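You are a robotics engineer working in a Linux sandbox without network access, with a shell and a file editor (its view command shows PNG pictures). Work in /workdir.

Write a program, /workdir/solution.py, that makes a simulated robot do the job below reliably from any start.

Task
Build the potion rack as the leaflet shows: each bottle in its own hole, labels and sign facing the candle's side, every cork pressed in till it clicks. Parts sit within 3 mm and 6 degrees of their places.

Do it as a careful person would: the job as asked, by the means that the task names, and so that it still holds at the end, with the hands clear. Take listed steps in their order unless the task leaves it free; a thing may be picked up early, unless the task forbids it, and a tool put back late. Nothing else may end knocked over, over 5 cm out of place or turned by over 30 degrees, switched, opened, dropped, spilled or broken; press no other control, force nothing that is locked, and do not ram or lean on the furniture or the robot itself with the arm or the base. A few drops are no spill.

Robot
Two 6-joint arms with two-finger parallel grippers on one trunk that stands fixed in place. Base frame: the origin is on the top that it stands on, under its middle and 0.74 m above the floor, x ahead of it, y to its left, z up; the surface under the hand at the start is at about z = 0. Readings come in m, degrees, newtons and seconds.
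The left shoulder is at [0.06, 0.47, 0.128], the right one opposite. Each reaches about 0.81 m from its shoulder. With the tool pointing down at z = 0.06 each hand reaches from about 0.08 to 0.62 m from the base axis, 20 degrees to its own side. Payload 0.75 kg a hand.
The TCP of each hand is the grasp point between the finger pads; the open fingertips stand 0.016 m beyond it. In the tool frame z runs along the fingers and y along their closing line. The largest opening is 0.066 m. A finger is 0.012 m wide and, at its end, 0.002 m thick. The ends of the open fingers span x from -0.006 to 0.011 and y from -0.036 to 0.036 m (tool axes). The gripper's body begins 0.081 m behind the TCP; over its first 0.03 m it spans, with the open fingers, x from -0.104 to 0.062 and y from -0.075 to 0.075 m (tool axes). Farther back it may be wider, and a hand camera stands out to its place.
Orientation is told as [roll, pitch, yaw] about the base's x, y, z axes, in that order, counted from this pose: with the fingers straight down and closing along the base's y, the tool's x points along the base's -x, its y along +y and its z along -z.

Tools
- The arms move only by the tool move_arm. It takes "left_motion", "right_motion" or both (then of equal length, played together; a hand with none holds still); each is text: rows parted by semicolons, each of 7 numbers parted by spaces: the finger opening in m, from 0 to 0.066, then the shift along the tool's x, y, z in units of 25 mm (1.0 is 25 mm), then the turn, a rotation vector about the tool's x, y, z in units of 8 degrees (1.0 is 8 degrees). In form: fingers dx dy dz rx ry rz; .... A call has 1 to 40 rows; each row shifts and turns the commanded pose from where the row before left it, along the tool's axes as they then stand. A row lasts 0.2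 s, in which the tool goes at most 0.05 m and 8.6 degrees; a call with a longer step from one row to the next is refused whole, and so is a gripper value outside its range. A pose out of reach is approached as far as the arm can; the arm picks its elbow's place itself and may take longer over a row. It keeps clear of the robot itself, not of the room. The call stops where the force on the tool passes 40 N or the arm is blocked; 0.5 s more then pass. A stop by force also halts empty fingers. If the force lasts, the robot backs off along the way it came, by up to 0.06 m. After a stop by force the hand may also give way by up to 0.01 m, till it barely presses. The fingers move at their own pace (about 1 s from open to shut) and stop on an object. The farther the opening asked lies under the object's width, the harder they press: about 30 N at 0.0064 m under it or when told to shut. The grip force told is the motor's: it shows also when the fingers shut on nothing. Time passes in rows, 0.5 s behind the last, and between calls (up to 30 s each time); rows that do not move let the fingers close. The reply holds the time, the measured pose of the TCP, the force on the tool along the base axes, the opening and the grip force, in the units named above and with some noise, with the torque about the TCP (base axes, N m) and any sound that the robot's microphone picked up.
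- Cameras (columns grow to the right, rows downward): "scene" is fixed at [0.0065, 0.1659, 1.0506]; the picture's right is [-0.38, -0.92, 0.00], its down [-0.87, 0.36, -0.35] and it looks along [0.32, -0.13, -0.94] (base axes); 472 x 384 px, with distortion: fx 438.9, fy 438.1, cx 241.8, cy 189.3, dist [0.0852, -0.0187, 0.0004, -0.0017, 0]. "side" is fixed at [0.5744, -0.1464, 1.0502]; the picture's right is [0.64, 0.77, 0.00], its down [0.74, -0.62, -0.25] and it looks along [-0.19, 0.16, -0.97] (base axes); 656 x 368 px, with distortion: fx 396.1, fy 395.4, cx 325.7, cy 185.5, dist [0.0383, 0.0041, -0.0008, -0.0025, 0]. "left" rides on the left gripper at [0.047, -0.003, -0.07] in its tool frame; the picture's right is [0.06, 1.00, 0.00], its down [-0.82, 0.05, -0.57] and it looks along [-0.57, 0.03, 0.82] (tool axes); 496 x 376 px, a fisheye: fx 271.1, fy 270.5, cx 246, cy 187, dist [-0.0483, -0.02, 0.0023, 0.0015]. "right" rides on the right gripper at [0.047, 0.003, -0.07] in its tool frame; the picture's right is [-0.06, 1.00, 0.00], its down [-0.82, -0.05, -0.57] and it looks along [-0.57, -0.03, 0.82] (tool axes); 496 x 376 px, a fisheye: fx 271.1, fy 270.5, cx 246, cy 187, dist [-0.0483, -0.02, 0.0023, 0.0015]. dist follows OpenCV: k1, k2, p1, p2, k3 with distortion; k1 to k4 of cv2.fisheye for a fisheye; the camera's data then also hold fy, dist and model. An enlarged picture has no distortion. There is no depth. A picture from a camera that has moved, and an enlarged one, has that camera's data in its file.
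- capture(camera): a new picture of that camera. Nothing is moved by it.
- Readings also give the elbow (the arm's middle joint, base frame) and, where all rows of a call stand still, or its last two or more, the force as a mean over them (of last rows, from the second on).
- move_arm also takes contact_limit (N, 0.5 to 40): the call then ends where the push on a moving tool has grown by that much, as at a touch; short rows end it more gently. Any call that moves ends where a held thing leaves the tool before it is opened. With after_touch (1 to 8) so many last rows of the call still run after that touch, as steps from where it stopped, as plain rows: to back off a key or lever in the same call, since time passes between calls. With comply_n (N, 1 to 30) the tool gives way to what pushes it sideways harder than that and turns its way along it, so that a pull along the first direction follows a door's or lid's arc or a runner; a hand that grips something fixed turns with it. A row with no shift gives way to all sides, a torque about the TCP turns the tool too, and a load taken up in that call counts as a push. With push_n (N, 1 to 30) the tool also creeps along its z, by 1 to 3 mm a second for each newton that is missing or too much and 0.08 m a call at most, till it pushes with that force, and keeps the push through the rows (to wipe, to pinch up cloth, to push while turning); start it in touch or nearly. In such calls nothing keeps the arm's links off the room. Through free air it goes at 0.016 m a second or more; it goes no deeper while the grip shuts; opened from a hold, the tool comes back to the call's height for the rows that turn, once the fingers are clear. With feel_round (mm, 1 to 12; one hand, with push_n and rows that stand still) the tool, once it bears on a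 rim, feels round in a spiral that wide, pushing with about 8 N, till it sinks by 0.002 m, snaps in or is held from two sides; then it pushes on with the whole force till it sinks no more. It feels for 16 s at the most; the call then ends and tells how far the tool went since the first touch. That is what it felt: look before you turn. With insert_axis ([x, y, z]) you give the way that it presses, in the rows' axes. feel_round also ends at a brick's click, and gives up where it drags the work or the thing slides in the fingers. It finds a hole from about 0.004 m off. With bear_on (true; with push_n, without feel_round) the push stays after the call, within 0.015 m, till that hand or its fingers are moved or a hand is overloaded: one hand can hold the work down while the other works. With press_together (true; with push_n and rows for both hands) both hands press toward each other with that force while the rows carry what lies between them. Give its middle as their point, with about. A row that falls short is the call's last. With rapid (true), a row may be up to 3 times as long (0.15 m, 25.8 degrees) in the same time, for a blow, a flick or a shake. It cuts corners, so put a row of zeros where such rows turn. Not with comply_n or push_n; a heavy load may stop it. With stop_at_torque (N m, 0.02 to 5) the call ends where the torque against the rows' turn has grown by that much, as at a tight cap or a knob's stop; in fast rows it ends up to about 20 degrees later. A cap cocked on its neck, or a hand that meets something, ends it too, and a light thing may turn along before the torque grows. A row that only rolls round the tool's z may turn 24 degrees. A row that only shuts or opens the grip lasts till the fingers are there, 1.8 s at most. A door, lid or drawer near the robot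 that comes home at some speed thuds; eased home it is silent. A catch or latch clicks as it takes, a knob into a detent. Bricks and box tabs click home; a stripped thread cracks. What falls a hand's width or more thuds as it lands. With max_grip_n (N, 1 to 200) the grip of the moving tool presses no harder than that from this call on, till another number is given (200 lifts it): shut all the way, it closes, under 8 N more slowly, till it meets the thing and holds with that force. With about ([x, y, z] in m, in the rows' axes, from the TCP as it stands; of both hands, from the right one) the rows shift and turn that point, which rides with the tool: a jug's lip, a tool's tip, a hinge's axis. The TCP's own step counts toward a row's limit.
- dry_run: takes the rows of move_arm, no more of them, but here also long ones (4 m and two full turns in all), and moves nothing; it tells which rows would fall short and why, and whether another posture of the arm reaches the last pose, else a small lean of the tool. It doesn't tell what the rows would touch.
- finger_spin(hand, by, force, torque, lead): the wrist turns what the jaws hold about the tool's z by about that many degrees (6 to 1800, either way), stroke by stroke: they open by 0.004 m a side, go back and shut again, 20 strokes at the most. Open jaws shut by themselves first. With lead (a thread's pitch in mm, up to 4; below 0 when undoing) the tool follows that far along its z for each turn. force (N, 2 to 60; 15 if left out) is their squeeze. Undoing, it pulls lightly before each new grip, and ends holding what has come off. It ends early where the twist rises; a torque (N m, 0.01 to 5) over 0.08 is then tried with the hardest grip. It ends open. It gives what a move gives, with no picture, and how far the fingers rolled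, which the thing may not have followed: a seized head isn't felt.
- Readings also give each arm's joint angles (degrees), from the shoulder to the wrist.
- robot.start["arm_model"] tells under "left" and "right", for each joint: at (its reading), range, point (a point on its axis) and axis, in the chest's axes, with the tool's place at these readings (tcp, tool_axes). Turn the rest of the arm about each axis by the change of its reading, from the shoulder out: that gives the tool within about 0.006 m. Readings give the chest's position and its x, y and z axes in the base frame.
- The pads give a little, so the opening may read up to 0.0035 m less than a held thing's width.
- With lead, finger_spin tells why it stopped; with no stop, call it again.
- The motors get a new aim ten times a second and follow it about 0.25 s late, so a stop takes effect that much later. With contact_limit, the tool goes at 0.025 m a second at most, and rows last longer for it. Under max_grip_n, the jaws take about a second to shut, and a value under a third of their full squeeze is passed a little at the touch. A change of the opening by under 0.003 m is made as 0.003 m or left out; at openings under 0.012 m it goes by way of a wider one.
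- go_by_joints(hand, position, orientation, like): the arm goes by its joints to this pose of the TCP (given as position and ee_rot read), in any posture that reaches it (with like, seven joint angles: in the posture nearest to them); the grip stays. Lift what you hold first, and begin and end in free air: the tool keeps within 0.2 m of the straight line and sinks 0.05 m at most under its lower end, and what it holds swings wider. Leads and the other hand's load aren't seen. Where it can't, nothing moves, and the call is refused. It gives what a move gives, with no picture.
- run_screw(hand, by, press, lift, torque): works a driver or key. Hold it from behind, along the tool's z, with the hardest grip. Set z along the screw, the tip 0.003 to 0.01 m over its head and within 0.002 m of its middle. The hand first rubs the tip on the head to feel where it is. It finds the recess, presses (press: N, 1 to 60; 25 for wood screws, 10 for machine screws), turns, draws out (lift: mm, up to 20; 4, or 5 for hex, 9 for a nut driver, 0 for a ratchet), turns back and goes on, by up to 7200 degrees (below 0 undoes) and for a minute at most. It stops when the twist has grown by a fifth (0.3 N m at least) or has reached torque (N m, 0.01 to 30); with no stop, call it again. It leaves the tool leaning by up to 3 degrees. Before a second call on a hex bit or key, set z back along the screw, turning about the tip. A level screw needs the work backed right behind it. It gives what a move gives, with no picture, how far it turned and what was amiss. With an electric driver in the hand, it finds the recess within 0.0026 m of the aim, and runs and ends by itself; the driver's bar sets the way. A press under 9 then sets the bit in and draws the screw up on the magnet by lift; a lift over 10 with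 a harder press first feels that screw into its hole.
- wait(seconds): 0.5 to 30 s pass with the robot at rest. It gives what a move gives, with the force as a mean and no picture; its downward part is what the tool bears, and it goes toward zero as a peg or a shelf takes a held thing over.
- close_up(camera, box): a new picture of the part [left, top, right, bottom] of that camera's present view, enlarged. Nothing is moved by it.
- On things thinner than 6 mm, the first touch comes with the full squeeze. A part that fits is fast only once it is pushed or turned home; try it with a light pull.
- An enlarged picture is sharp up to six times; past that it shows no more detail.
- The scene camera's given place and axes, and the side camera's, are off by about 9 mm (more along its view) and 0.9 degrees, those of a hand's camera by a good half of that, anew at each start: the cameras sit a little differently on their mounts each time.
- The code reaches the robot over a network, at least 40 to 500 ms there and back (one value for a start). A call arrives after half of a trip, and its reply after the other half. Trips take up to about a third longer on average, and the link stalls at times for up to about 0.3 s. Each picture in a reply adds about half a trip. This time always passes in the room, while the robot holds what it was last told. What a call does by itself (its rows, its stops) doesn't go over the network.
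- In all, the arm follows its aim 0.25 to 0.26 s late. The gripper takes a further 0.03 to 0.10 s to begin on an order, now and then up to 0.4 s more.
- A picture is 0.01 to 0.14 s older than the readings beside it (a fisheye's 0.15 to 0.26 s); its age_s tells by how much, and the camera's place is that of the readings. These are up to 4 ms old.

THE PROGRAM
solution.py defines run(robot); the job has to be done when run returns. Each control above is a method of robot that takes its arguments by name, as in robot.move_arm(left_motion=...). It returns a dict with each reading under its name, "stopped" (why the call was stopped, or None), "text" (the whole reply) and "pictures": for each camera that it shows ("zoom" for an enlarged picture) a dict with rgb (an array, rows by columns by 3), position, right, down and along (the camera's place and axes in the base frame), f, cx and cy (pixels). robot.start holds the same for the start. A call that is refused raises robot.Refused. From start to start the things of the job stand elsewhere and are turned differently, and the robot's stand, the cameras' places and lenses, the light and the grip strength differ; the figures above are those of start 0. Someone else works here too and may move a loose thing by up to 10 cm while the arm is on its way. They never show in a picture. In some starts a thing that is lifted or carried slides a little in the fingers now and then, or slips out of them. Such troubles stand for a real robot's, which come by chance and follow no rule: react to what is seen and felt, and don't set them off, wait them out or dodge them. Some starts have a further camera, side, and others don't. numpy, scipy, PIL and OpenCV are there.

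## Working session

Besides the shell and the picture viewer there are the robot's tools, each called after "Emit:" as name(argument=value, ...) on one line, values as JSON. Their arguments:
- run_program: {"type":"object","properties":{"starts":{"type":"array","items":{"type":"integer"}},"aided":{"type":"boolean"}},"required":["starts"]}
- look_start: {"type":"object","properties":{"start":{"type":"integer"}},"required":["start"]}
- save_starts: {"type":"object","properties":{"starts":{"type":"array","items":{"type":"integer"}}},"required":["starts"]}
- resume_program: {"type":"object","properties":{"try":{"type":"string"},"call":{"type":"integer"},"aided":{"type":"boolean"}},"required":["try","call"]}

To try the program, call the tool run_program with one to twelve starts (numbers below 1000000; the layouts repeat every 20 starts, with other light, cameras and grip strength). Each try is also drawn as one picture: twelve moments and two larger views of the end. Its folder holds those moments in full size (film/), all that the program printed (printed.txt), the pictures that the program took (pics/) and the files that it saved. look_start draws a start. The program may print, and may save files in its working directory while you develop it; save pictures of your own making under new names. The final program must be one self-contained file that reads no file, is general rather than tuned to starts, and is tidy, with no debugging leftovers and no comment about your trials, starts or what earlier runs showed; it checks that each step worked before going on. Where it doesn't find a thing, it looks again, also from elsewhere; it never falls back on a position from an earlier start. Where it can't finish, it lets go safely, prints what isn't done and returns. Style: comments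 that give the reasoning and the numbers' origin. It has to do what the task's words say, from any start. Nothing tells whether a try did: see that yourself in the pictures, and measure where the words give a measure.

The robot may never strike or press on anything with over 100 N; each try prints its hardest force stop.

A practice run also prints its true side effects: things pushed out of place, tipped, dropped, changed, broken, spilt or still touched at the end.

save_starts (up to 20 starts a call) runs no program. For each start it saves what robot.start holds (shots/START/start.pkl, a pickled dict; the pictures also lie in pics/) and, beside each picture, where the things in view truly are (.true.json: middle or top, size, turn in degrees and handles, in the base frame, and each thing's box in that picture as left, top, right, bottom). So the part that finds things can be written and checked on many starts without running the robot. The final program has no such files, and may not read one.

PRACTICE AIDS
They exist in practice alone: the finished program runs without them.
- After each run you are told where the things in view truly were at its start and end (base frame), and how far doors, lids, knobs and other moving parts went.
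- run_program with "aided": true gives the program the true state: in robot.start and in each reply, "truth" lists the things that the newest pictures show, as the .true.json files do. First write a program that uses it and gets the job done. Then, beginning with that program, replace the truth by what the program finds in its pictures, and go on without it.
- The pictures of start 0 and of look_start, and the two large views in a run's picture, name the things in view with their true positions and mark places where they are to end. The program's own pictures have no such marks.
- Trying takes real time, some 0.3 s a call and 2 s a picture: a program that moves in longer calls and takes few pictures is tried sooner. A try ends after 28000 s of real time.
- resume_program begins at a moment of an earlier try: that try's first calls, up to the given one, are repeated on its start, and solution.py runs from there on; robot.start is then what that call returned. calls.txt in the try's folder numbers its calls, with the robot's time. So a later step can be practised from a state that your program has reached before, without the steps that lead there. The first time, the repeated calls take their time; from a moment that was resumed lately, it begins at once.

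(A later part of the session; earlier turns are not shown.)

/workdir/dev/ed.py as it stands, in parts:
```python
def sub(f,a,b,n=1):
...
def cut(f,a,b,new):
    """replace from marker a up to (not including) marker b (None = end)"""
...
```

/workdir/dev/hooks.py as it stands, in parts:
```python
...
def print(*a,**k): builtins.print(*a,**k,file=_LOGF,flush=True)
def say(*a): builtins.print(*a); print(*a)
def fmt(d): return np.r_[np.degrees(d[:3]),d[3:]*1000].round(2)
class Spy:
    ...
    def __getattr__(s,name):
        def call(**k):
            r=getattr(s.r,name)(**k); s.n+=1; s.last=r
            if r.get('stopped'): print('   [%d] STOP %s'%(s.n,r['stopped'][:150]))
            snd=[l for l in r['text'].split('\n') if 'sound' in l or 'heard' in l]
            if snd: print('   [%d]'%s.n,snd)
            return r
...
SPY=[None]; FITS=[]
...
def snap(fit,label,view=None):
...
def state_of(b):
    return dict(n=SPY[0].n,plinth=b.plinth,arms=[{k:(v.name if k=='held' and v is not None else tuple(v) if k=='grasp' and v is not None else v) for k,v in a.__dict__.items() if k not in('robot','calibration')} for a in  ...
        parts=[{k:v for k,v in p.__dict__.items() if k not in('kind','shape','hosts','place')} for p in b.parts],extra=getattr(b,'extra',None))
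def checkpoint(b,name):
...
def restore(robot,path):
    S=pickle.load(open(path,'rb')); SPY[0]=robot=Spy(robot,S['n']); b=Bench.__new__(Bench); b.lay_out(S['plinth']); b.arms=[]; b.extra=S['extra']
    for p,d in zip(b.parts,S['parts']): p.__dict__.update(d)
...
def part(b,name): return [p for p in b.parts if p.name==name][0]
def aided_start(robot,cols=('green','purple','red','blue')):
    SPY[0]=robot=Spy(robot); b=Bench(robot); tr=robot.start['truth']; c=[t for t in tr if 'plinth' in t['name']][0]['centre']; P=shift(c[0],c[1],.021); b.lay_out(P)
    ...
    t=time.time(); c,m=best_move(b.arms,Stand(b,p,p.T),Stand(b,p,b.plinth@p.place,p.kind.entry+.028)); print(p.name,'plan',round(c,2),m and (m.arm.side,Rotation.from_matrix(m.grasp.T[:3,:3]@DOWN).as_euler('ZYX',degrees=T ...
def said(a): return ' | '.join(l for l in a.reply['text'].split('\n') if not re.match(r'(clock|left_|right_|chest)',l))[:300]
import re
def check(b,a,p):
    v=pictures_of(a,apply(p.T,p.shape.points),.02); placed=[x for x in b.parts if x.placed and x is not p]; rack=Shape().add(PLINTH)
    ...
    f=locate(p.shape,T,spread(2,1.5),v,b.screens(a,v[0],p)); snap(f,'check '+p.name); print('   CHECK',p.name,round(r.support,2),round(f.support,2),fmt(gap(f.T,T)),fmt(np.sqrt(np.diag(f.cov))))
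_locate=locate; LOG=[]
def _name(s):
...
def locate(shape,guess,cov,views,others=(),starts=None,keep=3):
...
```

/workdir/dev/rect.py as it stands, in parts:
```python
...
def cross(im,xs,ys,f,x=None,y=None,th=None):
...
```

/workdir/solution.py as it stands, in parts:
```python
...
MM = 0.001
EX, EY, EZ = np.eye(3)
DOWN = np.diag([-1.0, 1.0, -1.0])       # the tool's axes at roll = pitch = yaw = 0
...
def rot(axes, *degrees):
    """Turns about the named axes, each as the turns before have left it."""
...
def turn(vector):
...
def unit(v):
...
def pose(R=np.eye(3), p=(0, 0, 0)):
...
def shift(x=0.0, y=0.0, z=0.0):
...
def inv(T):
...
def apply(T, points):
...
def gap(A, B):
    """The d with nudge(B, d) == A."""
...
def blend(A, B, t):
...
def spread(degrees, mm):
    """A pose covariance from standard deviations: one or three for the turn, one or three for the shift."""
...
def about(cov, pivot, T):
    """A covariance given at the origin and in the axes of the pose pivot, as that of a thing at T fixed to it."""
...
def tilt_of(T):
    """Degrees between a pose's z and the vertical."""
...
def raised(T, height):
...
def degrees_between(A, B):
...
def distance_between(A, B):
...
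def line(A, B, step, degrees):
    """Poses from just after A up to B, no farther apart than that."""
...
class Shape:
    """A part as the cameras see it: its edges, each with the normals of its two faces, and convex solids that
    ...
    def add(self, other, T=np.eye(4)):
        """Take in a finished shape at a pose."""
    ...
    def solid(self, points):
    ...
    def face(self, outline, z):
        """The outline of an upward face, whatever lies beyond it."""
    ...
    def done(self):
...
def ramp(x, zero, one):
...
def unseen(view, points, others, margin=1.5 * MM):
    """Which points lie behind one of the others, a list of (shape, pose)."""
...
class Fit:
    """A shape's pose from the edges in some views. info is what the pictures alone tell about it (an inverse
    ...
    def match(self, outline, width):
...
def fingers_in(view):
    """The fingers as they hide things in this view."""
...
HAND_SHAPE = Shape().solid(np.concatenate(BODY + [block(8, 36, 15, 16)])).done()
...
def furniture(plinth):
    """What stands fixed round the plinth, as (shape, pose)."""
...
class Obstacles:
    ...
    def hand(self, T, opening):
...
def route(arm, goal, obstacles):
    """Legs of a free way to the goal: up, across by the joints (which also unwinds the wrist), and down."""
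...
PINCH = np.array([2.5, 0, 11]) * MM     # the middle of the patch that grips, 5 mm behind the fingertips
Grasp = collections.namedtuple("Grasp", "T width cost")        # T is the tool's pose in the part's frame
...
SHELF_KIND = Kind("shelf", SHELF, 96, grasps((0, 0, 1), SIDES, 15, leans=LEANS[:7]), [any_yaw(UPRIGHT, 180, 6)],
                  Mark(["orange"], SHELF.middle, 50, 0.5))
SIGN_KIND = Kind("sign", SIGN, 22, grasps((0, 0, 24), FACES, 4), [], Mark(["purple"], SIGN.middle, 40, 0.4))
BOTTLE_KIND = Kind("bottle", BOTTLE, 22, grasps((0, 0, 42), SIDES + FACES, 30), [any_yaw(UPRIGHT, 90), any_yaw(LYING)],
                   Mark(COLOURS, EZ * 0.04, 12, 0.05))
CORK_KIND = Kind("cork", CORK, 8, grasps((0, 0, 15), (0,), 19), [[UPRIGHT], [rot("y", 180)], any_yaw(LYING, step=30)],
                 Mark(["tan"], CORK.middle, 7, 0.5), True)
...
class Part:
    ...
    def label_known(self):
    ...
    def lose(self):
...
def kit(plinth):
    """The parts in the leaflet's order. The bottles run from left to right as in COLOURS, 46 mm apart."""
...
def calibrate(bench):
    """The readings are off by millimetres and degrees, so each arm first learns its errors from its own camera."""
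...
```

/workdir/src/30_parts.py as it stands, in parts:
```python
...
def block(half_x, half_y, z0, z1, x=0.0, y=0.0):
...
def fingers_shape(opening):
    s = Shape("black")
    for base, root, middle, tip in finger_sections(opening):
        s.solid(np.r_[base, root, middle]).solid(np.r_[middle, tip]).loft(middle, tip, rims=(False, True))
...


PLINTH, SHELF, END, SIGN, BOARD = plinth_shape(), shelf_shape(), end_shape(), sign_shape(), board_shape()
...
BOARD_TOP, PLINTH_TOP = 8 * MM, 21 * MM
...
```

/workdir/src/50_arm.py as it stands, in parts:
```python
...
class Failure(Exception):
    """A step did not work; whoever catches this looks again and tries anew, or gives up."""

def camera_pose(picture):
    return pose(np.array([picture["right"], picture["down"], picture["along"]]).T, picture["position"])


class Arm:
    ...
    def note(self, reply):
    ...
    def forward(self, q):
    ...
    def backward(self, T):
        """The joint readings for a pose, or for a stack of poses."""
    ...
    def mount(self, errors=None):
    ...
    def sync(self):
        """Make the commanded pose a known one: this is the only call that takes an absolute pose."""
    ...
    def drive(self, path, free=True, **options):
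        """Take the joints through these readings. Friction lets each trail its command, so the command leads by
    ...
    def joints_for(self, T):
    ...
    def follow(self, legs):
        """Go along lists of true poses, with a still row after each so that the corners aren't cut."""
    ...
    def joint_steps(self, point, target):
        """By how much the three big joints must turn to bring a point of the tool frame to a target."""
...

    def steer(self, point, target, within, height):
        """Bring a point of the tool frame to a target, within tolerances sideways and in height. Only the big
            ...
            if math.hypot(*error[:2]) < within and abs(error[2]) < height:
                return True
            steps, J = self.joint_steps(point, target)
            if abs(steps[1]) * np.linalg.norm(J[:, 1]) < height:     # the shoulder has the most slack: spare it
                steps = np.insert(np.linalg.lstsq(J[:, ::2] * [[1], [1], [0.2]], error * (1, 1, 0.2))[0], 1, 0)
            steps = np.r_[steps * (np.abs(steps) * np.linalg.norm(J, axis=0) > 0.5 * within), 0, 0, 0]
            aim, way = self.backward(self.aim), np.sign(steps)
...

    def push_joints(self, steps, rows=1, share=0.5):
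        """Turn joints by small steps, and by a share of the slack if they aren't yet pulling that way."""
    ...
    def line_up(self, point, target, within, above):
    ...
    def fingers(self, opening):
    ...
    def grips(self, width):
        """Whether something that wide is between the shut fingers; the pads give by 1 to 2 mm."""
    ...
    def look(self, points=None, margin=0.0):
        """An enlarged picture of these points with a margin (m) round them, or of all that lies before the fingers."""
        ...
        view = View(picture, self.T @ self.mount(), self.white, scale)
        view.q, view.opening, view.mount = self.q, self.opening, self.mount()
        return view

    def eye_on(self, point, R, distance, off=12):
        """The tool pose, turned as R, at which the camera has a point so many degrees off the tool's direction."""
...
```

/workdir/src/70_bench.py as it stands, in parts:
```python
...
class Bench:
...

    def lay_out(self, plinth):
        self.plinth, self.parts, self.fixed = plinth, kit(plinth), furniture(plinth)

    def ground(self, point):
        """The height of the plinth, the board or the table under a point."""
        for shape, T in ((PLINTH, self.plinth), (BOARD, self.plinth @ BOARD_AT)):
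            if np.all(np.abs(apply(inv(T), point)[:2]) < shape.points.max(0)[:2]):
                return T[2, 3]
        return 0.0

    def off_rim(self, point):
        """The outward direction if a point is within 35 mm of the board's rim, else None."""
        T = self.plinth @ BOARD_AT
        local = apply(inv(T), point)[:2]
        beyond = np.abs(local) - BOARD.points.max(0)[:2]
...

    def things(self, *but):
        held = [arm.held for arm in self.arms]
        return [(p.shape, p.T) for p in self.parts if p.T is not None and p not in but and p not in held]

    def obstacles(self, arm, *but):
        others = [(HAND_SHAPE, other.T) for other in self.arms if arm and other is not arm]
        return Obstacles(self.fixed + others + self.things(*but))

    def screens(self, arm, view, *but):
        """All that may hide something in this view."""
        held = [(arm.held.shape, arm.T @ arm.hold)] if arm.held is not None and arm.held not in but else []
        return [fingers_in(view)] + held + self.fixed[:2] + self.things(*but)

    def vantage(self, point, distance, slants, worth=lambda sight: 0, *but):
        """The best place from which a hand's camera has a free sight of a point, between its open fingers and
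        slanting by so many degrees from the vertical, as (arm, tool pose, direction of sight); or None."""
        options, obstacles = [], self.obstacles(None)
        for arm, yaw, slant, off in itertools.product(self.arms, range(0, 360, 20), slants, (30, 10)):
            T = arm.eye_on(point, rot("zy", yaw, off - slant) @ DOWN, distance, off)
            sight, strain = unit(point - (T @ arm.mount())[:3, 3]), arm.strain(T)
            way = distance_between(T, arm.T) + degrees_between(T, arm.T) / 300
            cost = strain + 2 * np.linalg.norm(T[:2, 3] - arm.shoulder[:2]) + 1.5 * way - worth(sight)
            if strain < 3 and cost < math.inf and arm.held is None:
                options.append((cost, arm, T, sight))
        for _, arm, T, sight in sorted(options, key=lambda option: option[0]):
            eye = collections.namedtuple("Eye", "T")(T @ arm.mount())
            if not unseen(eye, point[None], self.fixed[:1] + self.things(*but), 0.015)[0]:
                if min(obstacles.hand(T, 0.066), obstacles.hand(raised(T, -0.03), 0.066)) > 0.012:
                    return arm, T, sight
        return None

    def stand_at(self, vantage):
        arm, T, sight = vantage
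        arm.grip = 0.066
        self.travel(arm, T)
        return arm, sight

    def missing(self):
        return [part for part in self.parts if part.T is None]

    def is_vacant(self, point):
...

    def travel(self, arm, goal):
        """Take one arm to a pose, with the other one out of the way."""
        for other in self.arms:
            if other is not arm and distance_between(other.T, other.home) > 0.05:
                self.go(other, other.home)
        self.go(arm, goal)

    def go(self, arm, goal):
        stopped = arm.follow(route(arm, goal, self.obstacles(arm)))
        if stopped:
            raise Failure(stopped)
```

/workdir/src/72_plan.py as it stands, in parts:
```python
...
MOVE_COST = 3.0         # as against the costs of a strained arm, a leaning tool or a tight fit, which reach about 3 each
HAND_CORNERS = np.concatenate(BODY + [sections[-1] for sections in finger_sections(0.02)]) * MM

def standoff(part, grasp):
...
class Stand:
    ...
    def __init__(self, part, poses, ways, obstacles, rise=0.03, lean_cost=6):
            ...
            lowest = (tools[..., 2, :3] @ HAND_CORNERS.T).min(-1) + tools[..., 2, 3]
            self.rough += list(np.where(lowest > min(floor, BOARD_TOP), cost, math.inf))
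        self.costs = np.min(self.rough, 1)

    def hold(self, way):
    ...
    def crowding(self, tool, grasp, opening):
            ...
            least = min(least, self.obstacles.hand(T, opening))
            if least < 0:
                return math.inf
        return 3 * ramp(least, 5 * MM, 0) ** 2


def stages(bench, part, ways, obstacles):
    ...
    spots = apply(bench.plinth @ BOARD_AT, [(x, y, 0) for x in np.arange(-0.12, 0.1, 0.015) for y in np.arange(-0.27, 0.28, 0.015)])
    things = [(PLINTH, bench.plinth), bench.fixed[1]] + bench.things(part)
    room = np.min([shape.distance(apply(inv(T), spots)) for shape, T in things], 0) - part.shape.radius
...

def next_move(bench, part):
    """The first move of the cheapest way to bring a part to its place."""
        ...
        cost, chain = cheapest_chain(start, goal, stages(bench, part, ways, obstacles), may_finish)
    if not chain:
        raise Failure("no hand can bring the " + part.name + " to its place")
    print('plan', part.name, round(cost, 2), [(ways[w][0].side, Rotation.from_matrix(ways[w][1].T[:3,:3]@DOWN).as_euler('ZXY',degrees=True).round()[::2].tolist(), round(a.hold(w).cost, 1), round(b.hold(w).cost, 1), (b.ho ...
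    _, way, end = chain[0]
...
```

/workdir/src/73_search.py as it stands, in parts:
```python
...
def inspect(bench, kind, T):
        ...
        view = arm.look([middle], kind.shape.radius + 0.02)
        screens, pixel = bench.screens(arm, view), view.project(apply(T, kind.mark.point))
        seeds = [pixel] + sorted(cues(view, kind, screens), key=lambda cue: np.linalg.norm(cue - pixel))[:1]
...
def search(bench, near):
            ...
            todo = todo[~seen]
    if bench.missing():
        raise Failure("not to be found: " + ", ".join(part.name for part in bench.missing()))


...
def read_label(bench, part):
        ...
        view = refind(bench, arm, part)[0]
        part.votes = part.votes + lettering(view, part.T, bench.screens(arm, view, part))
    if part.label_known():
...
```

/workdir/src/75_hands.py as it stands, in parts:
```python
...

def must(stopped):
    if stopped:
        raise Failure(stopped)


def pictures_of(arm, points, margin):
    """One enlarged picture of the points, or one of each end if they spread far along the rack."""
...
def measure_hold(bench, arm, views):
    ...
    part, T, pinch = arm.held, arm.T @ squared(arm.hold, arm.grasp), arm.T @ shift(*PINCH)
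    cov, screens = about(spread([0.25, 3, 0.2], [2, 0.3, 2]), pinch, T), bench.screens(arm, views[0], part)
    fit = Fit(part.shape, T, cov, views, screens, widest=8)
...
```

```bash
cd /workdir/dev && python - <<'E'
from ed import *
sub('src/30_parts.py','''    s = Shape("black")
    for base''','''    s = Shape("black").solid(block(30, 75, -102, -81))         # the rail
    for base''')
# plan: held parts, soft floor
sub('src/72_plan.py',"np.where(lowest > min(floor, BOARD_TOP), cost","np.where(lowest > min(floor, BOARD_TOP) - GRAZE, cost")
sub('src/72_plan.py','''            if least < 0:
                return math.inf
        return 3 * ramp(least, 5 * MM, 0) ** 2''','''            if least < -GRAZE:
                return math.inf
        return 3 * ramp(least, 5 * MM, 0) ** 2 + 15 * ramp(least, 0, -GRAZE)''')
sub('src/72_plan.py','HAND_CORNERS =','GRAZE = 3 * MM          # as a last resort the hand may come that much too close, since it gives way by more\nHAND_CORNERS =')
cut('src/72_plan.py','def next_move',"    if not chain",'''def next_move(bench, part, direct=True):
    """The first move of the cheapest way to bring a part to its place, from where it is or as it is held."""
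    kind, obstacles, holder = part.kind, bench.obstacles(None, part), bench.holder(part)
    ways = [(arm, grasp) for arm in bench.arms for grasp in kind.grasps]
    ways += [(holder, Grasp(inv(holder.hold), holder.grasp.width, 0))] if holder else []
    faced = kind in (BOTTLE_KIND, SIGN_KIND)
    start = Stand(part, part.T @ kind.turns[:None if kind.round else 1], ways, obstacles)
    goal = Stand(part, bench.place_of(part) @ kind.turns[:1 if faced else None], ways, obstacles, kind.entry + HOVER, 15)
    if holder:
        start.costs[:], start.costs[-1] = math.inf, 0
        start.holds[len(ways) - 1] = Hold(0, part.T, holder.opening)

    def may_finish(stand):
        """A stand's turns ignore where a part's face is, which only an upright part can make up for."""
        return direct and part.label_known() if stand is start else not faced or tilt_of(stand.poses[0]) < 1

    cost, chain = cheapest_chain(start, goal, [], may_finish)
    if cost > 2 * MOVE_COST:
        cost, chain = cheapest_chain(start, goal, stages(bench, part, ways, obstacles), may_finish)
''')
sub('src/72_plan.py',"round(a.hold(w).cost, 1), round(b.hold(w).cost, 1)","round(float(a.hold(w).cost), 1), round(float(b.hold(w).cost), 1)")
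sub('src/72_plan.py',"things = [(PLINTH, bench.plinth), bench.fixed[1]]","things = [(PLINTH, bench.rack), bench.fixed[1]]")
# arm: limit the push of steer
sub('src/50_arm.py','''                return True
            steps, J = self.joint_steps(point, target)
            if abs''','''                return True
            if self.pressing() > 0.008:
                break
            steps, J = self.joint_steps(point, target)
            if abs''')
sub('src/50_arm.py','''    def steer(''','''    def pressing(self):
        """How far the command lies beyond the tool, past what friction explains. Each mm is about a newton."""
        lag = self.backward(self.aim) - self.q
        return distance_between(self.forward(self.q + lag - lag.clip(*self.trail)), self.forward(self.q))

    def steer(''')
# bench
cut('src/70_bench.py','    def lay_out','    def ground','''    def lay_out(self, plinth):
        """plinth is where the kit is laid out, and rack where the plinth stands now: it isn't fixed."""
        self.plinth, self.rack, self.parts, self.fixed = plinth, plinth, kit(plinth), furniture(plinth)

    def place_of(self, part):
        return self.rack @ part.place

    def other(self, arm):
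        return self.arms[1 - self.arms.index(arm)]

    def holder(self, part):
        return next((arm for arm in self.arms if arm.held is part), None)

''')
sub('src/70_bench.py',"((PLINTH, self.plinth), (BOARD","((PLINTH, self.rack), (BOARD")
cut('src/70_bench.py','    def things','    def missing','''    def things(self, *but):
        return [(p.shape, p.T) for p in self.parts if p.T is not None and p not in but and not self.holder(p)]

    def loads(self, *but):
        return [(arm.held.shape, arm.T @ arm.hold) for arm in self.arms if arm.held and arm.held not in but]

    def obstacles(self, arm, *but):
        """What is in a hand's way; with no arm given, all but the hands and their loads."""
        others = [(HAND_SHAPE, self.other(arm).T)] + self.loads(arm.held) if arm else []
        return Obstacles(self.fixed + others + self.things(*but))

    def screens(self, views, *but):
        """All that may hide something in these views."""
        hands = {view.side: fingers_in(view) for view in views}
        hands.update({arm.side: (fingers_shape(arm.opening), arm.T) for arm in self.arms if arm.side not in hands})
        return list(hands.values()) + self.loads(*but) + self.fixed[:2] + self.things(*but)

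    def vantage(self, point, distance, slants, worth=lambda sight: 0, *but):
        """The best place from which an empty hand's camera has a free sight of a point, between its open fingers
        and slanting by so many degrees from the vertical, as (arm, tool pose, direction of sight); or None."""
        free = [arm for arm in self.arms if not arm.held]
        options, obstacles = [], self.obstacles(free[0] if len(free) == 1 else None)
        for arm, yaw, slant, off in itertools.product(free, range(0, 360, 20), slants, (30, 10)):
            T = arm.eye_on(point, rot("zy", yaw, off - slant) @ DOWN, distance, off)
            sight, strain = unit(point - (T @ arm.mount())[:3, 3]), arm.strain(T)
            way = distance_between(T, arm.T) + degrees_between(T, arm.T) / 300
            cost = strain + 2 * np.linalg.norm(T[:2, 3] - arm.shoulder[:2]) + 1.5 * way - worth(sight)
            if strain < 3 and cost < math.inf:
                options.append((cost, arm, T, sight))
        for _, arm, T, sight in sorted(options, key=lambda option: option[0]):
            eye = collections.namedtuple("Eye", "T")(T @ arm.mount())
            if not unseen(eye, point[None], self.fixed[:1] + self.things(*but), 0.015)[0]:
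                if min(obstacles.hand(T, 0.066), obstacles.hand(raised(T, -0.03), 0.066)) > 0.012:
                    return arm, T, sight
        return None

    def stand_at(self, vantage):
        arm, T, sight = vantage
        arm.grip = 0.066
        self.travel(arm, T)
        return arm, sight

''')
cut('src/70_bench.py','    def travel',None,'''    def travel(self, arm, goal):
        """Take one arm to a pose, with the other one out of the way unless it holds something."""
        other = self.other(arm)
        if not other.held and distance_between(other.T, other.home) > 0.05:
            self.go(other, other.home)
        self.go(arm, goal)

    def go(self, arm, goal):
        arm.witnessing = None
        must(arm.follow(route(arm, goal, self.obstacles(arm))))
''')
sub('src/50_arm.py','''def camera_pose(''','''def must(stopped):
    if stopped:
        raise Failure(stopped)


def camera_pose(''')
sub('src/50_arm.py',"view.q, view.opening, view.mount = self.q, self.opening, self.mount()","view.side, view.q, view.opening, view.mount = self.side, self.q, self.opening, self.mount()")
sub('src/73_search.py',"bench.screens(arm, view), view","bench.screens([view]), view")
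sub('src/73_search.py',"bench.screens(arm, view)","bench.screens([view])")
sub('src/73_search.py',"bench.screens(arm, view, part)","bench.screens([view], part)")
sub('src/73_search.py',"bench.screens(arm, views[0], part)","bench.screens(views, part)")
sub('src/73_search.py','''    if bench.missing():
        raise Failure("not to be found: " + ", ".join(part.name for part in bench.missing()))
''','')
open('/workdir/src/75_hands.py','w').write('''
# ------------------------------------------------------------------ measuring what is held and where it goes

def pictures_of(arm, points, margin):
    """One enlarged picture of the points, or one of each end if they spread far along the rack."""
    y = points[:, 1] - points[:, 1].mean()
    groups = [points[y < -0.04], points[y > 0.04]] if np.ptp(y) > 0.18 else [points]
    return [arm.look(group, margin) for group in groups]


def witnessed(bench, arm, points, margin):
    """The other hand's pictures of the points if it is watching, posed as this arm reckons."""
    other = bench.other(arm)
    views = [] if other.witnessing is None else pictures_of(other, points, margin + 0.006)
    for view in views:
        view.T = other.witnessing @ view.T
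    return views


def post_witness(bench, arm, rack):
    """A flat part shows only its edge to the hand that holds it, so the other hand looks at its face. The rack, as
    this arm sees it, ties the two cameras together."""
    other = bench.other(arm)
    if other.witnessing is None:
        vantage = bench.vantage(apply(arm.T @ arm.hold, EZ * 0.015), 0.3, (40, 50, 60), lambda sight: 8 * abs(sight @ arm.T[:3, 1]))
        if vantage is None:
            return
        bench.stand_at(vantage)
    other.witnessing = rack @ inv(find_rack(bench, other))


def squared(hold, grasp):
    """A part's pose in the tool frame, once the flat pads have drawn it to their middle and turned it to face them."""
    G = hold @ grasp.T @ shift(*PINCH)
    return pose(turn(np.cross(G[:3, 1], EY)) @ G[:3, :3], G[:3, 3] * (1, 0, 1)) @ inv(G) @ hold


def measure_hold(bench, arm, views=None):
    """Find how the part sits in the fingers. Between the pads it can slide and swivel, but hardly turn otherwise."""
    part, points = arm.held, apply(arm.T @ arm.hold, arm.held.shape.points)
    views = witnessed(bench, arm, points, 0.008) + (views or pictures_of(arm, points, 0.008))
    if not arm.grips(arm.grasp.width):
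        raise Failure("the " + part.name + " has left the fingers")
    T, pinch = arm.T @ squared(arm.hold, arm.grasp), arm.T @ shift(*PINCH)
    cov, screens = about(spread([0.25, 3, 0.2], [2, 0.3, 2]), pinch, T), bench.screens(views, part)
    fit = Fit(part.shape, T, cov, views, screens, widest=8)
    if fit.support < 0.85:
        slid = [pinch @ pose(rot("y", lean), EZ * z * MM) @ inv(pinch) @ T
                for lean in (0, -12, 12, -25, 25) for z in (0, -4, 4, -8, 8, -13, 13)]
        other = locate(part.shape, T, cov, views, screens, slid, 5)
        fit = other if other.score > fit.score + 0.08 else fit
    snap(fit, 'hold ' + part.name)
    print('   hold', part.name, round(fit.support, 2), round(fit.score, 2), fmt(gap(inv(arm.T) @ fit.T, inv(arm.T) @ T)), arm.opening)
    arm.hold = inv(arm.T) @ fit.T


def find_rack(bench, arm, views=()):
    """The plinth's pose as this arm sees it now, from all that has been built on it."""
    placed, rack = [p for p in bench.parts if p.placed], Shape().add(PLINTH)
    for p in placed:
        rack.add(p.shape, p.place)
    views = [arm.look(apply(bench.rack, rack.done().points), 0.01), *views]
    screens = bench.screens(views, *placed)
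    fit = locate(rack, bench.rack, spread([0.15, 0.15, 0.35], 1.5), views, screens)
    if fit.support < 0.6:
        fit = max(fit, locate(rack, bench.rack, spread([0.15, 0.15, 3], [10, 6, 1.5]), views, screens), key=lambda f: f.score)
    snap(fit, 'rack')
    print('   rack', arm.side, round(fit.support, 2), fmt(gap(fit.T, bench.rack)))
    if fit.support < 0.4:
        raise Failure("the rack is not to be seen")
    return fit.T


def sight_place(bench, arm):
    """Measure the hold, and the held part's place as this arm sees it now: from the rack as a whole, then from the
    parts that take it, which have some play."""
    part = arm.held
    foot = apply(raised(bench.place_of(part), part.kind.entry), part.shape.points[part.shape.points[:, 2] < 0.012])
    views = pictures_of(arm, np.r_[apply(arm.T @ arm.hold, part.shape.points), foot], 0.015)
    rack, offsets = find_rack(bench, arm, views), []
    if part.kind.flat:
        post_witness(bench, arm, rack)
        views = pictures_of(arm, np.r_[apply(arm.T @ arm.hold, part.shape.points), foot], 0.015)
    measure_hold(bench, arm, views)
    views = views + witnessed(bench, arm, foot, 0.02) * bool(part.hosts)
    for host in part.hosts:
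        T, mouth = rack @ host.place, EZ * (part.place[2, 3] + part.kind.entry - host.place[2, 3])
        play = spread([1.0 if host.kind is not SHELF_KIND else 0.2, 0.5, 0.5], [0.8, 0.8, 0.3])
        fit = locate(host.shape, T, play, views, bench.screens(views, host))
        offsets.append((apply(fit.T, mouth) - apply(T, mouth)) * (fit.support > 0.55))
        snap(fit, 'host ' + host.name)
        print('   host', host.name, round(fit.support, 2), (1000 * (apply(fit.T, mouth) - apply(T, mouth))).round(2))
    return shift(*np.mean(offsets or [np.zeros(3)], axis=0)) @ rack @ part.place


def misplacement(bench, arm, part):
    """Measure a part that should be in its place, and tell whether it is off by more than two thirds of the 3 mm
    and 6 degrees allowed. A cork is measured from its bottle, and has to be down on the rim."""
    points = apply(bench.place_of(part), part.shape.points)
    views = pictures_of(arm, points, 0.015)
    rack = find_rack(bench, arm, views)
    views, T = witnessed(bench, arm, points, 0.01) + views, rack @ part.place
    fit = locate(part.shape, T, spread(1.5, 1.5), views, bench.screens(views, part))
    off = apply(fit.T, part.shape.middle) - apply(T, part.shape.middle)
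    snap(fit, 'check ' + part.name)
    print('   CHECK', part.name, round(fit.support, 2), round(fit.score, 2), fmt(gap(fit.T, T))[:3], (off * 1000).round(1))
    part.T = bench.rack @ inv(rack) @ fit.T
    if fit.score < 0.45:
        part.lose()
        return True
    return np.linalg.norm(off) > 2.2 * MM or degrees_between(fit.T, T) > 4


# ------------------------------------------------------------------ picking up and setting down

WRIGGLES = [pose(rot("z", 2)), shift(y=2 * MM), shift(x=2 * MM), pose(rot("x", 2)), pose(rot("z", 4))]


def is_engaged(bench, part):
    """Whether a part's foot is already in what takes it."""
    off = (inv(bench.place_of(part)) @ part.T)[:3, 3]
    return math.hypot(*off[:2]) < 4 * MM and off[2] < part.kind.entry - 2 * MM and tilt_of(part.T) < 20


def pick(bench, move, part):
    arm, grasp = move.arm, move.grasp
    part.T, back = move.start.T, standoff(part, grasp)
    arm.grip = move.start.opening
    bench.travel(arm, part.T @ grasp.T @ shift(z=-back))
    refind(bench, arm, part)
    if distance_between(part.T, move.start.T) > 6 * MM or degrees_between(part.T, move.start.T) > 8:
        raise Failure("the " + part.name + " has moved")
    T = part.T @ grasp.T
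    must(arm.move(T @ shift(z=0.012 - back)))
    stopped = arm.move(T, 0.008)
    e = gap(arm.T, T)
    if not stopped and distance_between(arm.T, T) < 7 * MM:
        arm.steer(PINCH, apply(T, PINCH), 1.2 * MM, 1.2 * MM)
    print('   at grasp', fmt(e), arm.count, fmt(gap(arm.T, T)))
    if distance_between(arm.T, T) < 4 * MM:
        arm.fingers(0)
    if not arm.grips(grasp.width) or arm.grip > 0:
        print('   missed', arm.opening)
        let_go(arm, move.start.opening, back)
        raise Failure("the fingers missed the " + part.name)
    arm.held, arm.grasp, arm.hold = part, grasp, squared(inv(arm.T) @ part.T, grasp)
    if not is_engaged(bench, part):
        must(arm.move(raised(arm.T, 0.035), 0.008))
        measure_hold(bench, arm)
        part.T = arm.T @ arm.hold


def let_go(arm, opening, back):
    arm.fingers(opening)
    if arm.held:
        arm.held.T, arm.held = arm.T @ arm.hold, None
    must(arm.move(arm.T @ shift(z=-back), 0.008))


def lower(arm, T, depth):
    """Line the held part up over a pose, then lower it by the shoulder alone, which keeps it on a known arc, till
    it is that far below the pose or bears on something. The arm yields about 1 mm a newton, so stopping when it lags
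    by 5 mm keeps the touch light. Tells how far down it got."""
    tip = arm.hold[:3, 3]
    q = arm.joints_for(T @ inv(arm.hold)) + (0, 1.2, 0, 0, 0, 0)
    must(arm.drive([arm.q + (q - arm.q) * t for t in (0.25, 0.5, 0.75, 1)]))
    arm.line_up(tip, T[:3, 3], 0.4 * MM, 2.5 * MM)
    print('      lined', arm.count, end='')
    return sink(arm, T, depth)


def sink(arm, T, depth):
    tip, log = arm.hold[:3, 3], []
    lever = np.linalg.norm(arm.joint_steps(tip, T[:3, 3])[1][:, 1])
    while True:
        log.append(fmt(gap(arm.T @ arm.hold, T))[3:].round(1))
        lag, sunk = arm.q[1] + arm.trail[0, 1] - arm.backward(arm.aim)[1], T[2, 3] - apply(arm.T, tip)[2]
        if sunk > depth or lag * lever > 5 * MM:
            print('      sink', *log, arm.force)
            return sunk
        must(arm.push_joints([0, -3 * MM / lever, 0, 0, 0, 0], 2))


def wriggle(arm, step):
    pivot, aim = shift(*apply(arm.aim, arm.hold[:3, 3])), arm.aim
    aside = pivot @ step @ inv(pivot) @ aim
    print('      wriggle')
    must(arm.play([aside, aside, blend(aim, aside, -1), blend(aim, aside, -1), aim]))


def try_mouth(arm, mouth, depth):
    """Whether the held part goes that deep into the mouth of its place. If it is caught a little way in, it is
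    wriggled, since pulling it out would lift what it is caught in."""
    sunk = lower(arm, mouth, depth)
    for step in WRIGGLES:
        if 0.9 * MM < sunk < depth:
            wriggle(arm, step)
            sunk = sink(arm, mouth, depth)
    return sunk > depth


def thread(bench, arm, turned):
    """Get the held part into the mouth of its place; gives the place as this arm sees it."""
    part = arm.held
    foot = part.shape.points[part.shape.points[:, 2] < 0.5 * MM]
    for _ in range(3):
        goal = sight_place(bench, arm) @ turned
        mouth = raised(goal, part.kind.entry)
        for x, y in np.array([(0, 0), (0, -0.6), (0, 0.6)]) * MM:
            if try_mouth(arm, shift(x, y) @ mouth, 4.5 * MM):
                measure_hold(bench, arm)
                print('   in', fmt(gap(arm.T @ arm.hold, mouth)))
                if apply(arm.T @ arm.hold, foot)[:, 2].max() < mouth[2, 3] - 2.5 * MM:
                    return goal
                break
        must(arm.move(raised(mouth, HOVER) @ inv(arm.hold), 0.006))
    raise Failure("the " + part.name + " does not go in")


def seat(arm, goal):
    """Take a threaded part down to its place, in stretches short enough to keep the push light if it jams."""
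    wriggles = list(WRIGGLES)
    for T in line(arm.T, goal @ inv(arm.hold), 0.015, 90):
        must(arm.move(T, 0.005, free=False))
        while arm.T[2, 3] - T[2, 3] > 4 * MM and wriggles:
            wriggle(arm, wriggles.pop(0))
        if arm.T[2, 3] - T[2, 3] > 4 * MM:
            raise Failure("the " + arm.held.name + " jams")
    print('   down', fmt(gap(arm.T @ arm.hold, goal)), arm.force)
    arm.steer(PINCH, apply(goal @ inv(arm.hold), PINCH), 0.8 * MM, 2 * MM)
    print('   down', arm.count, fmt(gap(arm.T @ arm.hold, goal)), arm.force)


def set_in(bench, move):
    arm, part = move.arm, move.arm.held
    turned = inv(bench.place_of(part)) @ move.end.T
    if is_engaged(bench, part):
        goal = sight_place(bench, arm) @ turned
    else:
        bench.travel(arm, raised(move.end.T, part.kind.entry + HOVER) @ inv(arm.hold))
        goal = thread(bench, arm, turned) if part.kind is not CORK_KIND else cork_experiment(bench, arm, turned)
    seat(arm, goal)
    let_go(arm, move.end.opening, standoff(part, move.grasp))
    if misplacement(bench, arm, part):
        raise Failure("the " + part.name + " does not sit in its place")
    part.T, part.placed = bench.place_of(part), True


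def put_down(bench, move):
    arm, part = move.arm, move.arm.held
    bench.travel(arm, raised(move.end.T, HOVER) @ inv(arm.hold))
    measure_hold(bench, arm)
    lower(arm, move.end.T, 4 * MM)
    let_go(arm, move.end.opening, standoff(part, move.grasp))
    part.T = move.end.T
    refind(bench, arm, part)
''')
open('/workdir/src/80_job.py','w').write('''
# ------------------------------------------------------------------ the job

def advance(bench, part, direct):
    """Take a part one move nearer to its place."""
    if not bench.holder(part):
        if part.T is None:
            search(bench, bench.rack[:3, 3] if part.last_seen is None else part.last_seen)
        if part.T is None:
            raise Failure("the " + part.name + " is not to be found")
        if not part.label_known():
            read_label(bench, part)
        pick(bench, next_move(bench, part), part)
    move = next_move(bench, part, direct)
    (set_in if move.final else put_down)(bench, move)


def recover(bench):
    """Bring the record of what is where in line with what the fingers hold."""
    for arm in bench.arms:
        arm.note(arm.robot.wait(seconds=0.5))
        if arm.held:
            arm.held.T = arm.T @ arm.hold
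            if not arm.grips(arm.grasp.width):
                arm.held.lose()
                arm.held = None


def allot_corks(bench):
    """The corks are all alike: each bottle gets the one that lies most on its own side."""
    corks = [part for part in bench.parts if part.kind is CORK_KIND]
    for cork, T in zip(corks, sorted((cork.T for cork in corks), key=lambda T: 1 if T is None else -T[1, 3])):
        cork.T = T


def build(bench):
    for part in bench.parts:
        failures = 0
        for _ in range(12):
            if part.placed:
                break
            try:
                advance(bench, part, failures < 2 or not bench.holder(part) or part.kind.flat)
                failures = 0
            except Failure as failure:
                say('  FAIL', part.name, SPY[0].n, str(failure)[:100])
                recover(bench)
                failures += 1
        if not part.placed:
            raise Failure("the " + part.name + " could not be set in its place")
        checkpoint(bench, part.name.replace(' ', '_'))


def prepare(bench):
    for arm in bench.arms:
        arm.sync()
        bench.go(arm, arm.home)
    calibrate(bench)
    search(bench, bench.rack[:3, 3])
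    allot_corks(bench)
''')
# hooks
sub('dev/hooks.py',"dict(n=SPY[0].n,plinth=b.plinth,","dict(n=SPY[0].n,plinth=b.plinth,rack=b.rack,")
sub('dev/hooks.py',"b.arms=[]; b.extra=S['extra']","b.arms=[]; b.extra=S['extra']; b.rack=S['rack']")
cut('dev/hooks.py','def aided_start','def said','')
cut('dev/hooks.py','def check(b','_locate=locate','')
sub('dev/hooks.py',"r=getattr(s.r,name)(**k); s.n+=1; s.last=r","r=getattr(s.r,name)(**k); s.n+=1; s.last=r")
sub('dev/hooks.py',"if 'sound' in l or 'heard' in l]","if not re.match(r'(clock|left|right|chest|[0-9.]+ times|taken)',l) and l.strip() and l!=r.get('stopped')]")
sub('dev/hooks.py',"print('   [%d]'%s.n,snd)","print('   [%d]'%s.n,str(snd)[:200])")
E
cat > e13.py <<'E'
class Done(Exception): pass
def cork_experiment(b,arm,turned):
    p=arm.held; goal=sight_place(b,arm)@turned; b.extra=goal; checkpoint(b,'cork1h')
    mouth=raised(goal,p.kind.entry); print(lower(arm,mouth,4.5*MM)); measure_hold(b,arm); checkpoint(b,'cork1m')
    tip=arm.hold[:3,3]
    for i in range(14):
        e=goal[:3,3]-apply(arm.T,tip); aim=shift(e[0],e[1],-3*MM)@arm.aim
        s=arm.play([aim,aim]); print(i,fmt(gap(arm.T@arm.hold,goal)),arm.force,arm.reply[arm.side+'_wrist_torque'],(arm.backward(arm.aim)-arm.q).round(2),arm.q.round(1))
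        if i%3==2: measure_hold(b,arm)
        if s or 'click' in arm.reply['text']: break
    measure_hold(b,arm); print(fmt(gap(arm.T@arm.hold,goal))); raise Done()
def run(robot):
    SPY[0]=robot=Spy(robot); b=Bench(robot); prepare(b); checkpoint(b,'found'); build(b)
E
cd .. && python build.py hooks.py e13.py && python -m pyflakes solution.py 2>/dev/null | head
```

```text
(no output)
```

Emit:
run_program(starts=[16,7])

```text
start 16: the program ran to its end; ended at 1173 s after 641 calls; force stops 0; side effects: po poison is still touched; po cork0 is still touched; picture: runs/050_start16/film.png
truly, at the start (base frame, m): rack end middle [0.46, 0.275, 0.069], turned -90.0 degrees; rack end middle [0.46, -0.305, 0.069], turned -90.0 degrees; holed shelf middle [0.237, -0.015, 0.018], turned -90.0 degrees; potion bottle middle [0.283, 0.253, 0.041], turned 16.0 degrees; potion bottle middle [0.418, -0.256, 0.041], turned -20.0 degrees; potion bottle middle [0.541, 0.271, 0.033], turned 88.0 degrees; potion bottle middle [0.246, -0.391, 0.033], turned -10.0 degrees; potions sign middle [0.47, -0.015, 0.027], turned -90.0 degrees; resin candle middle [0.285, -0.205, 0.038], turned 3.0 degrees; cork stopper middle [0.351, 0.354, 0.01], turned -100.0 degrees; cork stopper middle [0.197, -0.332, 0.018], turned -117.0 degrees; cork stopper middle [0.452, 0.241, 0.018], turned 100.0 degrees; cork stopper middle [0.497, -0.382, 0.01], turned 94.0 degrees; potion rack plinth middle [0.335, -0.015, 0.015], turned -90.0 degrees; potion project board middle [0.355, -0.015, 0.008], turned -90.0 degrees; potion leaflet middle [0.616, -0.015, 0.133], turned -90.0 degrees
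truly, at the end (base frame, m): rack end middle [0.348, 0.082, 0.074], turned 90.0 degrees; rack end middle [0.347, -0.112, 0.074], turned 90.0 degrees; holed shelf middle [0.348, -0.015, 0.041], turned 90.0 degrees; potion bottle middle [0.348, 0.054, 0.054], turned -90.0 degrees; potion bottle middle [0.348, 0.008, 0.054], turned -90.0 degrees; potion bottle middle [0.348, -0.038, 0.054], turned -90.0 degrees; potion bottle middle [0.348, -0.084, 0.054], turned -90.0 degrees; potions sign middle [0.47, -0.015, 0.027], turned -90.0 degrees; resin candle middle [0.285, -0.205, 0.038], turned 3.0 degrees; cork stopper middle [0.348, 0.054, 0.089], turned -38.0 degrees; cork stopper middle [0.197, -0.332, 0.018], turned -117.0 degrees; cork stopper middle [0.452, 0.241, 0.018], turned 100.0 degrees; cork stopper middle [0.497, -0.382, 0.01], turned 94.0 degrees; potion rack plinth middle [0.335, -0.015, 0.014], turned -90.0 degrees; potion project board middle [0.355, -0.015, 0.008], turned -90.0 degrees; purple t-shirt middle [0.333, 0.479, 0.032], its own corners (two of the hem, then the upper outer ends) [[0.254, 0.475, 0.001], [0.326, 0.483, 0.001], [0.382, 0.381, 0.001], [0.278, 0.556, 0.001]], the middle of its top edge [0.417, 0.457, 0.005], 20% lying open
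  FAIL right end 193 the fingers missed the right end
CRASH Done() [('build', 1906), ('advance', 1878), ('set_in', 1847), ('cork_experiment', 2013)]

start 7: the program ran to its end; ended at 971 s after 538 calls; force stops 0; side effects: po end0 is still touched; po poison is still touched; po cork2 is still touched; picture: runs/050_start7/film.png
truly, at the start (base frame, m): rack end middle [0.46, 0.275, 0.069], turned -90.0 degrees; rack end middle [0.46, -0.305, 0.069], turned -90.0 degrees; holed shelf middle [0.237, -0.015, 0.018], turned -90.0 degrees; potion bottle middle [0.384, 0.239, 0.041], turned 141.0 degrees; potion bottle middle [0.285, -0.192, 0.041], turned 148.0 degrees; potion bottle middle [0.393, 0.16, 0.041], turned -156.0 degrees; potion bottle middle [0.394, -0.314, 0.041], turned -43.0 degrees; potions sign middle [0.47, -0.015, 0.027], turned -90.0 degrees; resin candle middle [0.269, -0.331, 0.038], turned 27.0 degrees; cork stopper middle [0.272, 0.133, 0.018], turned 15.0 degrees; cork stopper middle [0.406, -0.111, 0.018], turned 142.0 degrees; cork stopper middle [0.558, 0.299, 0.01], turned -95.0 degrees; cork stopper middle [0.125, -0.102, 0.01], turned -164.0 degrees; potion rack plinth middle [0.335, -0.015, 0.015], turned -90.0 degrees; potion project board middle [0.355, -0.015, 0.008], turned -90.0 degrees; potion leaflet middle [0.616, -0.015, 0.133], turned -90.0 degrees
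truly, at the end (base frame, m): rack end middle [0.346, 0.079, 0.074], turned 90.0 degrees; rack end middle [0.346, -0.115, 0.074], turned -90.0 degrees; holed shelf middle [0.347, -0.017, 0.041], turned 90.0 degrees; potion bottle middle [0.347, 0.052, 0.054], turned -90.0 degrees; potion bottle middle [0.347, 0.007, 0.054], turned -90.0 degrees; potion bottle middle [0.346, -0.039, 0.054], turned -90.0 degrees; potion bottle middle [0.346, -0.085, 0.054], turned -90.0 degrees; potions sign middle [0.47, -0.015, 0.027], turned -90.0 degrees; resin candle middle [0.269, -0.331, 0.038], turned 27.0 degrees; cork stopper middle [0.272, 0.133, 0.018], turned 15.0 degrees; cork stopper middle [0.406, -0.111, 0.018], turned 142.0 degrees; cork stopper middle [0.346, 0.052, 0.089], turned -135.0 degrees; cork stopper middle [0.125, -0.102, 0.01], turned -164.0 degrees; potion rack plinth middle [0.334, -0.015, 0.014], turned -90.0 degrees; potion project board middle [0.355, -0.015, 0.008], turned -90.0 degrees; cotton napkin middle [0.354, -0.488, 0.023], its own corners [[0.36, -0.498, 0.001], [0.314, -0.584, 0.001], [0.379, -0.514, 0.001], [0.401, -0.366, 0.001]], 21% lying open
CRASH Done() [('build', 1906), ('advance', 1878), ('set_in', 1847), ('cork_experiment', 2013)]
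```

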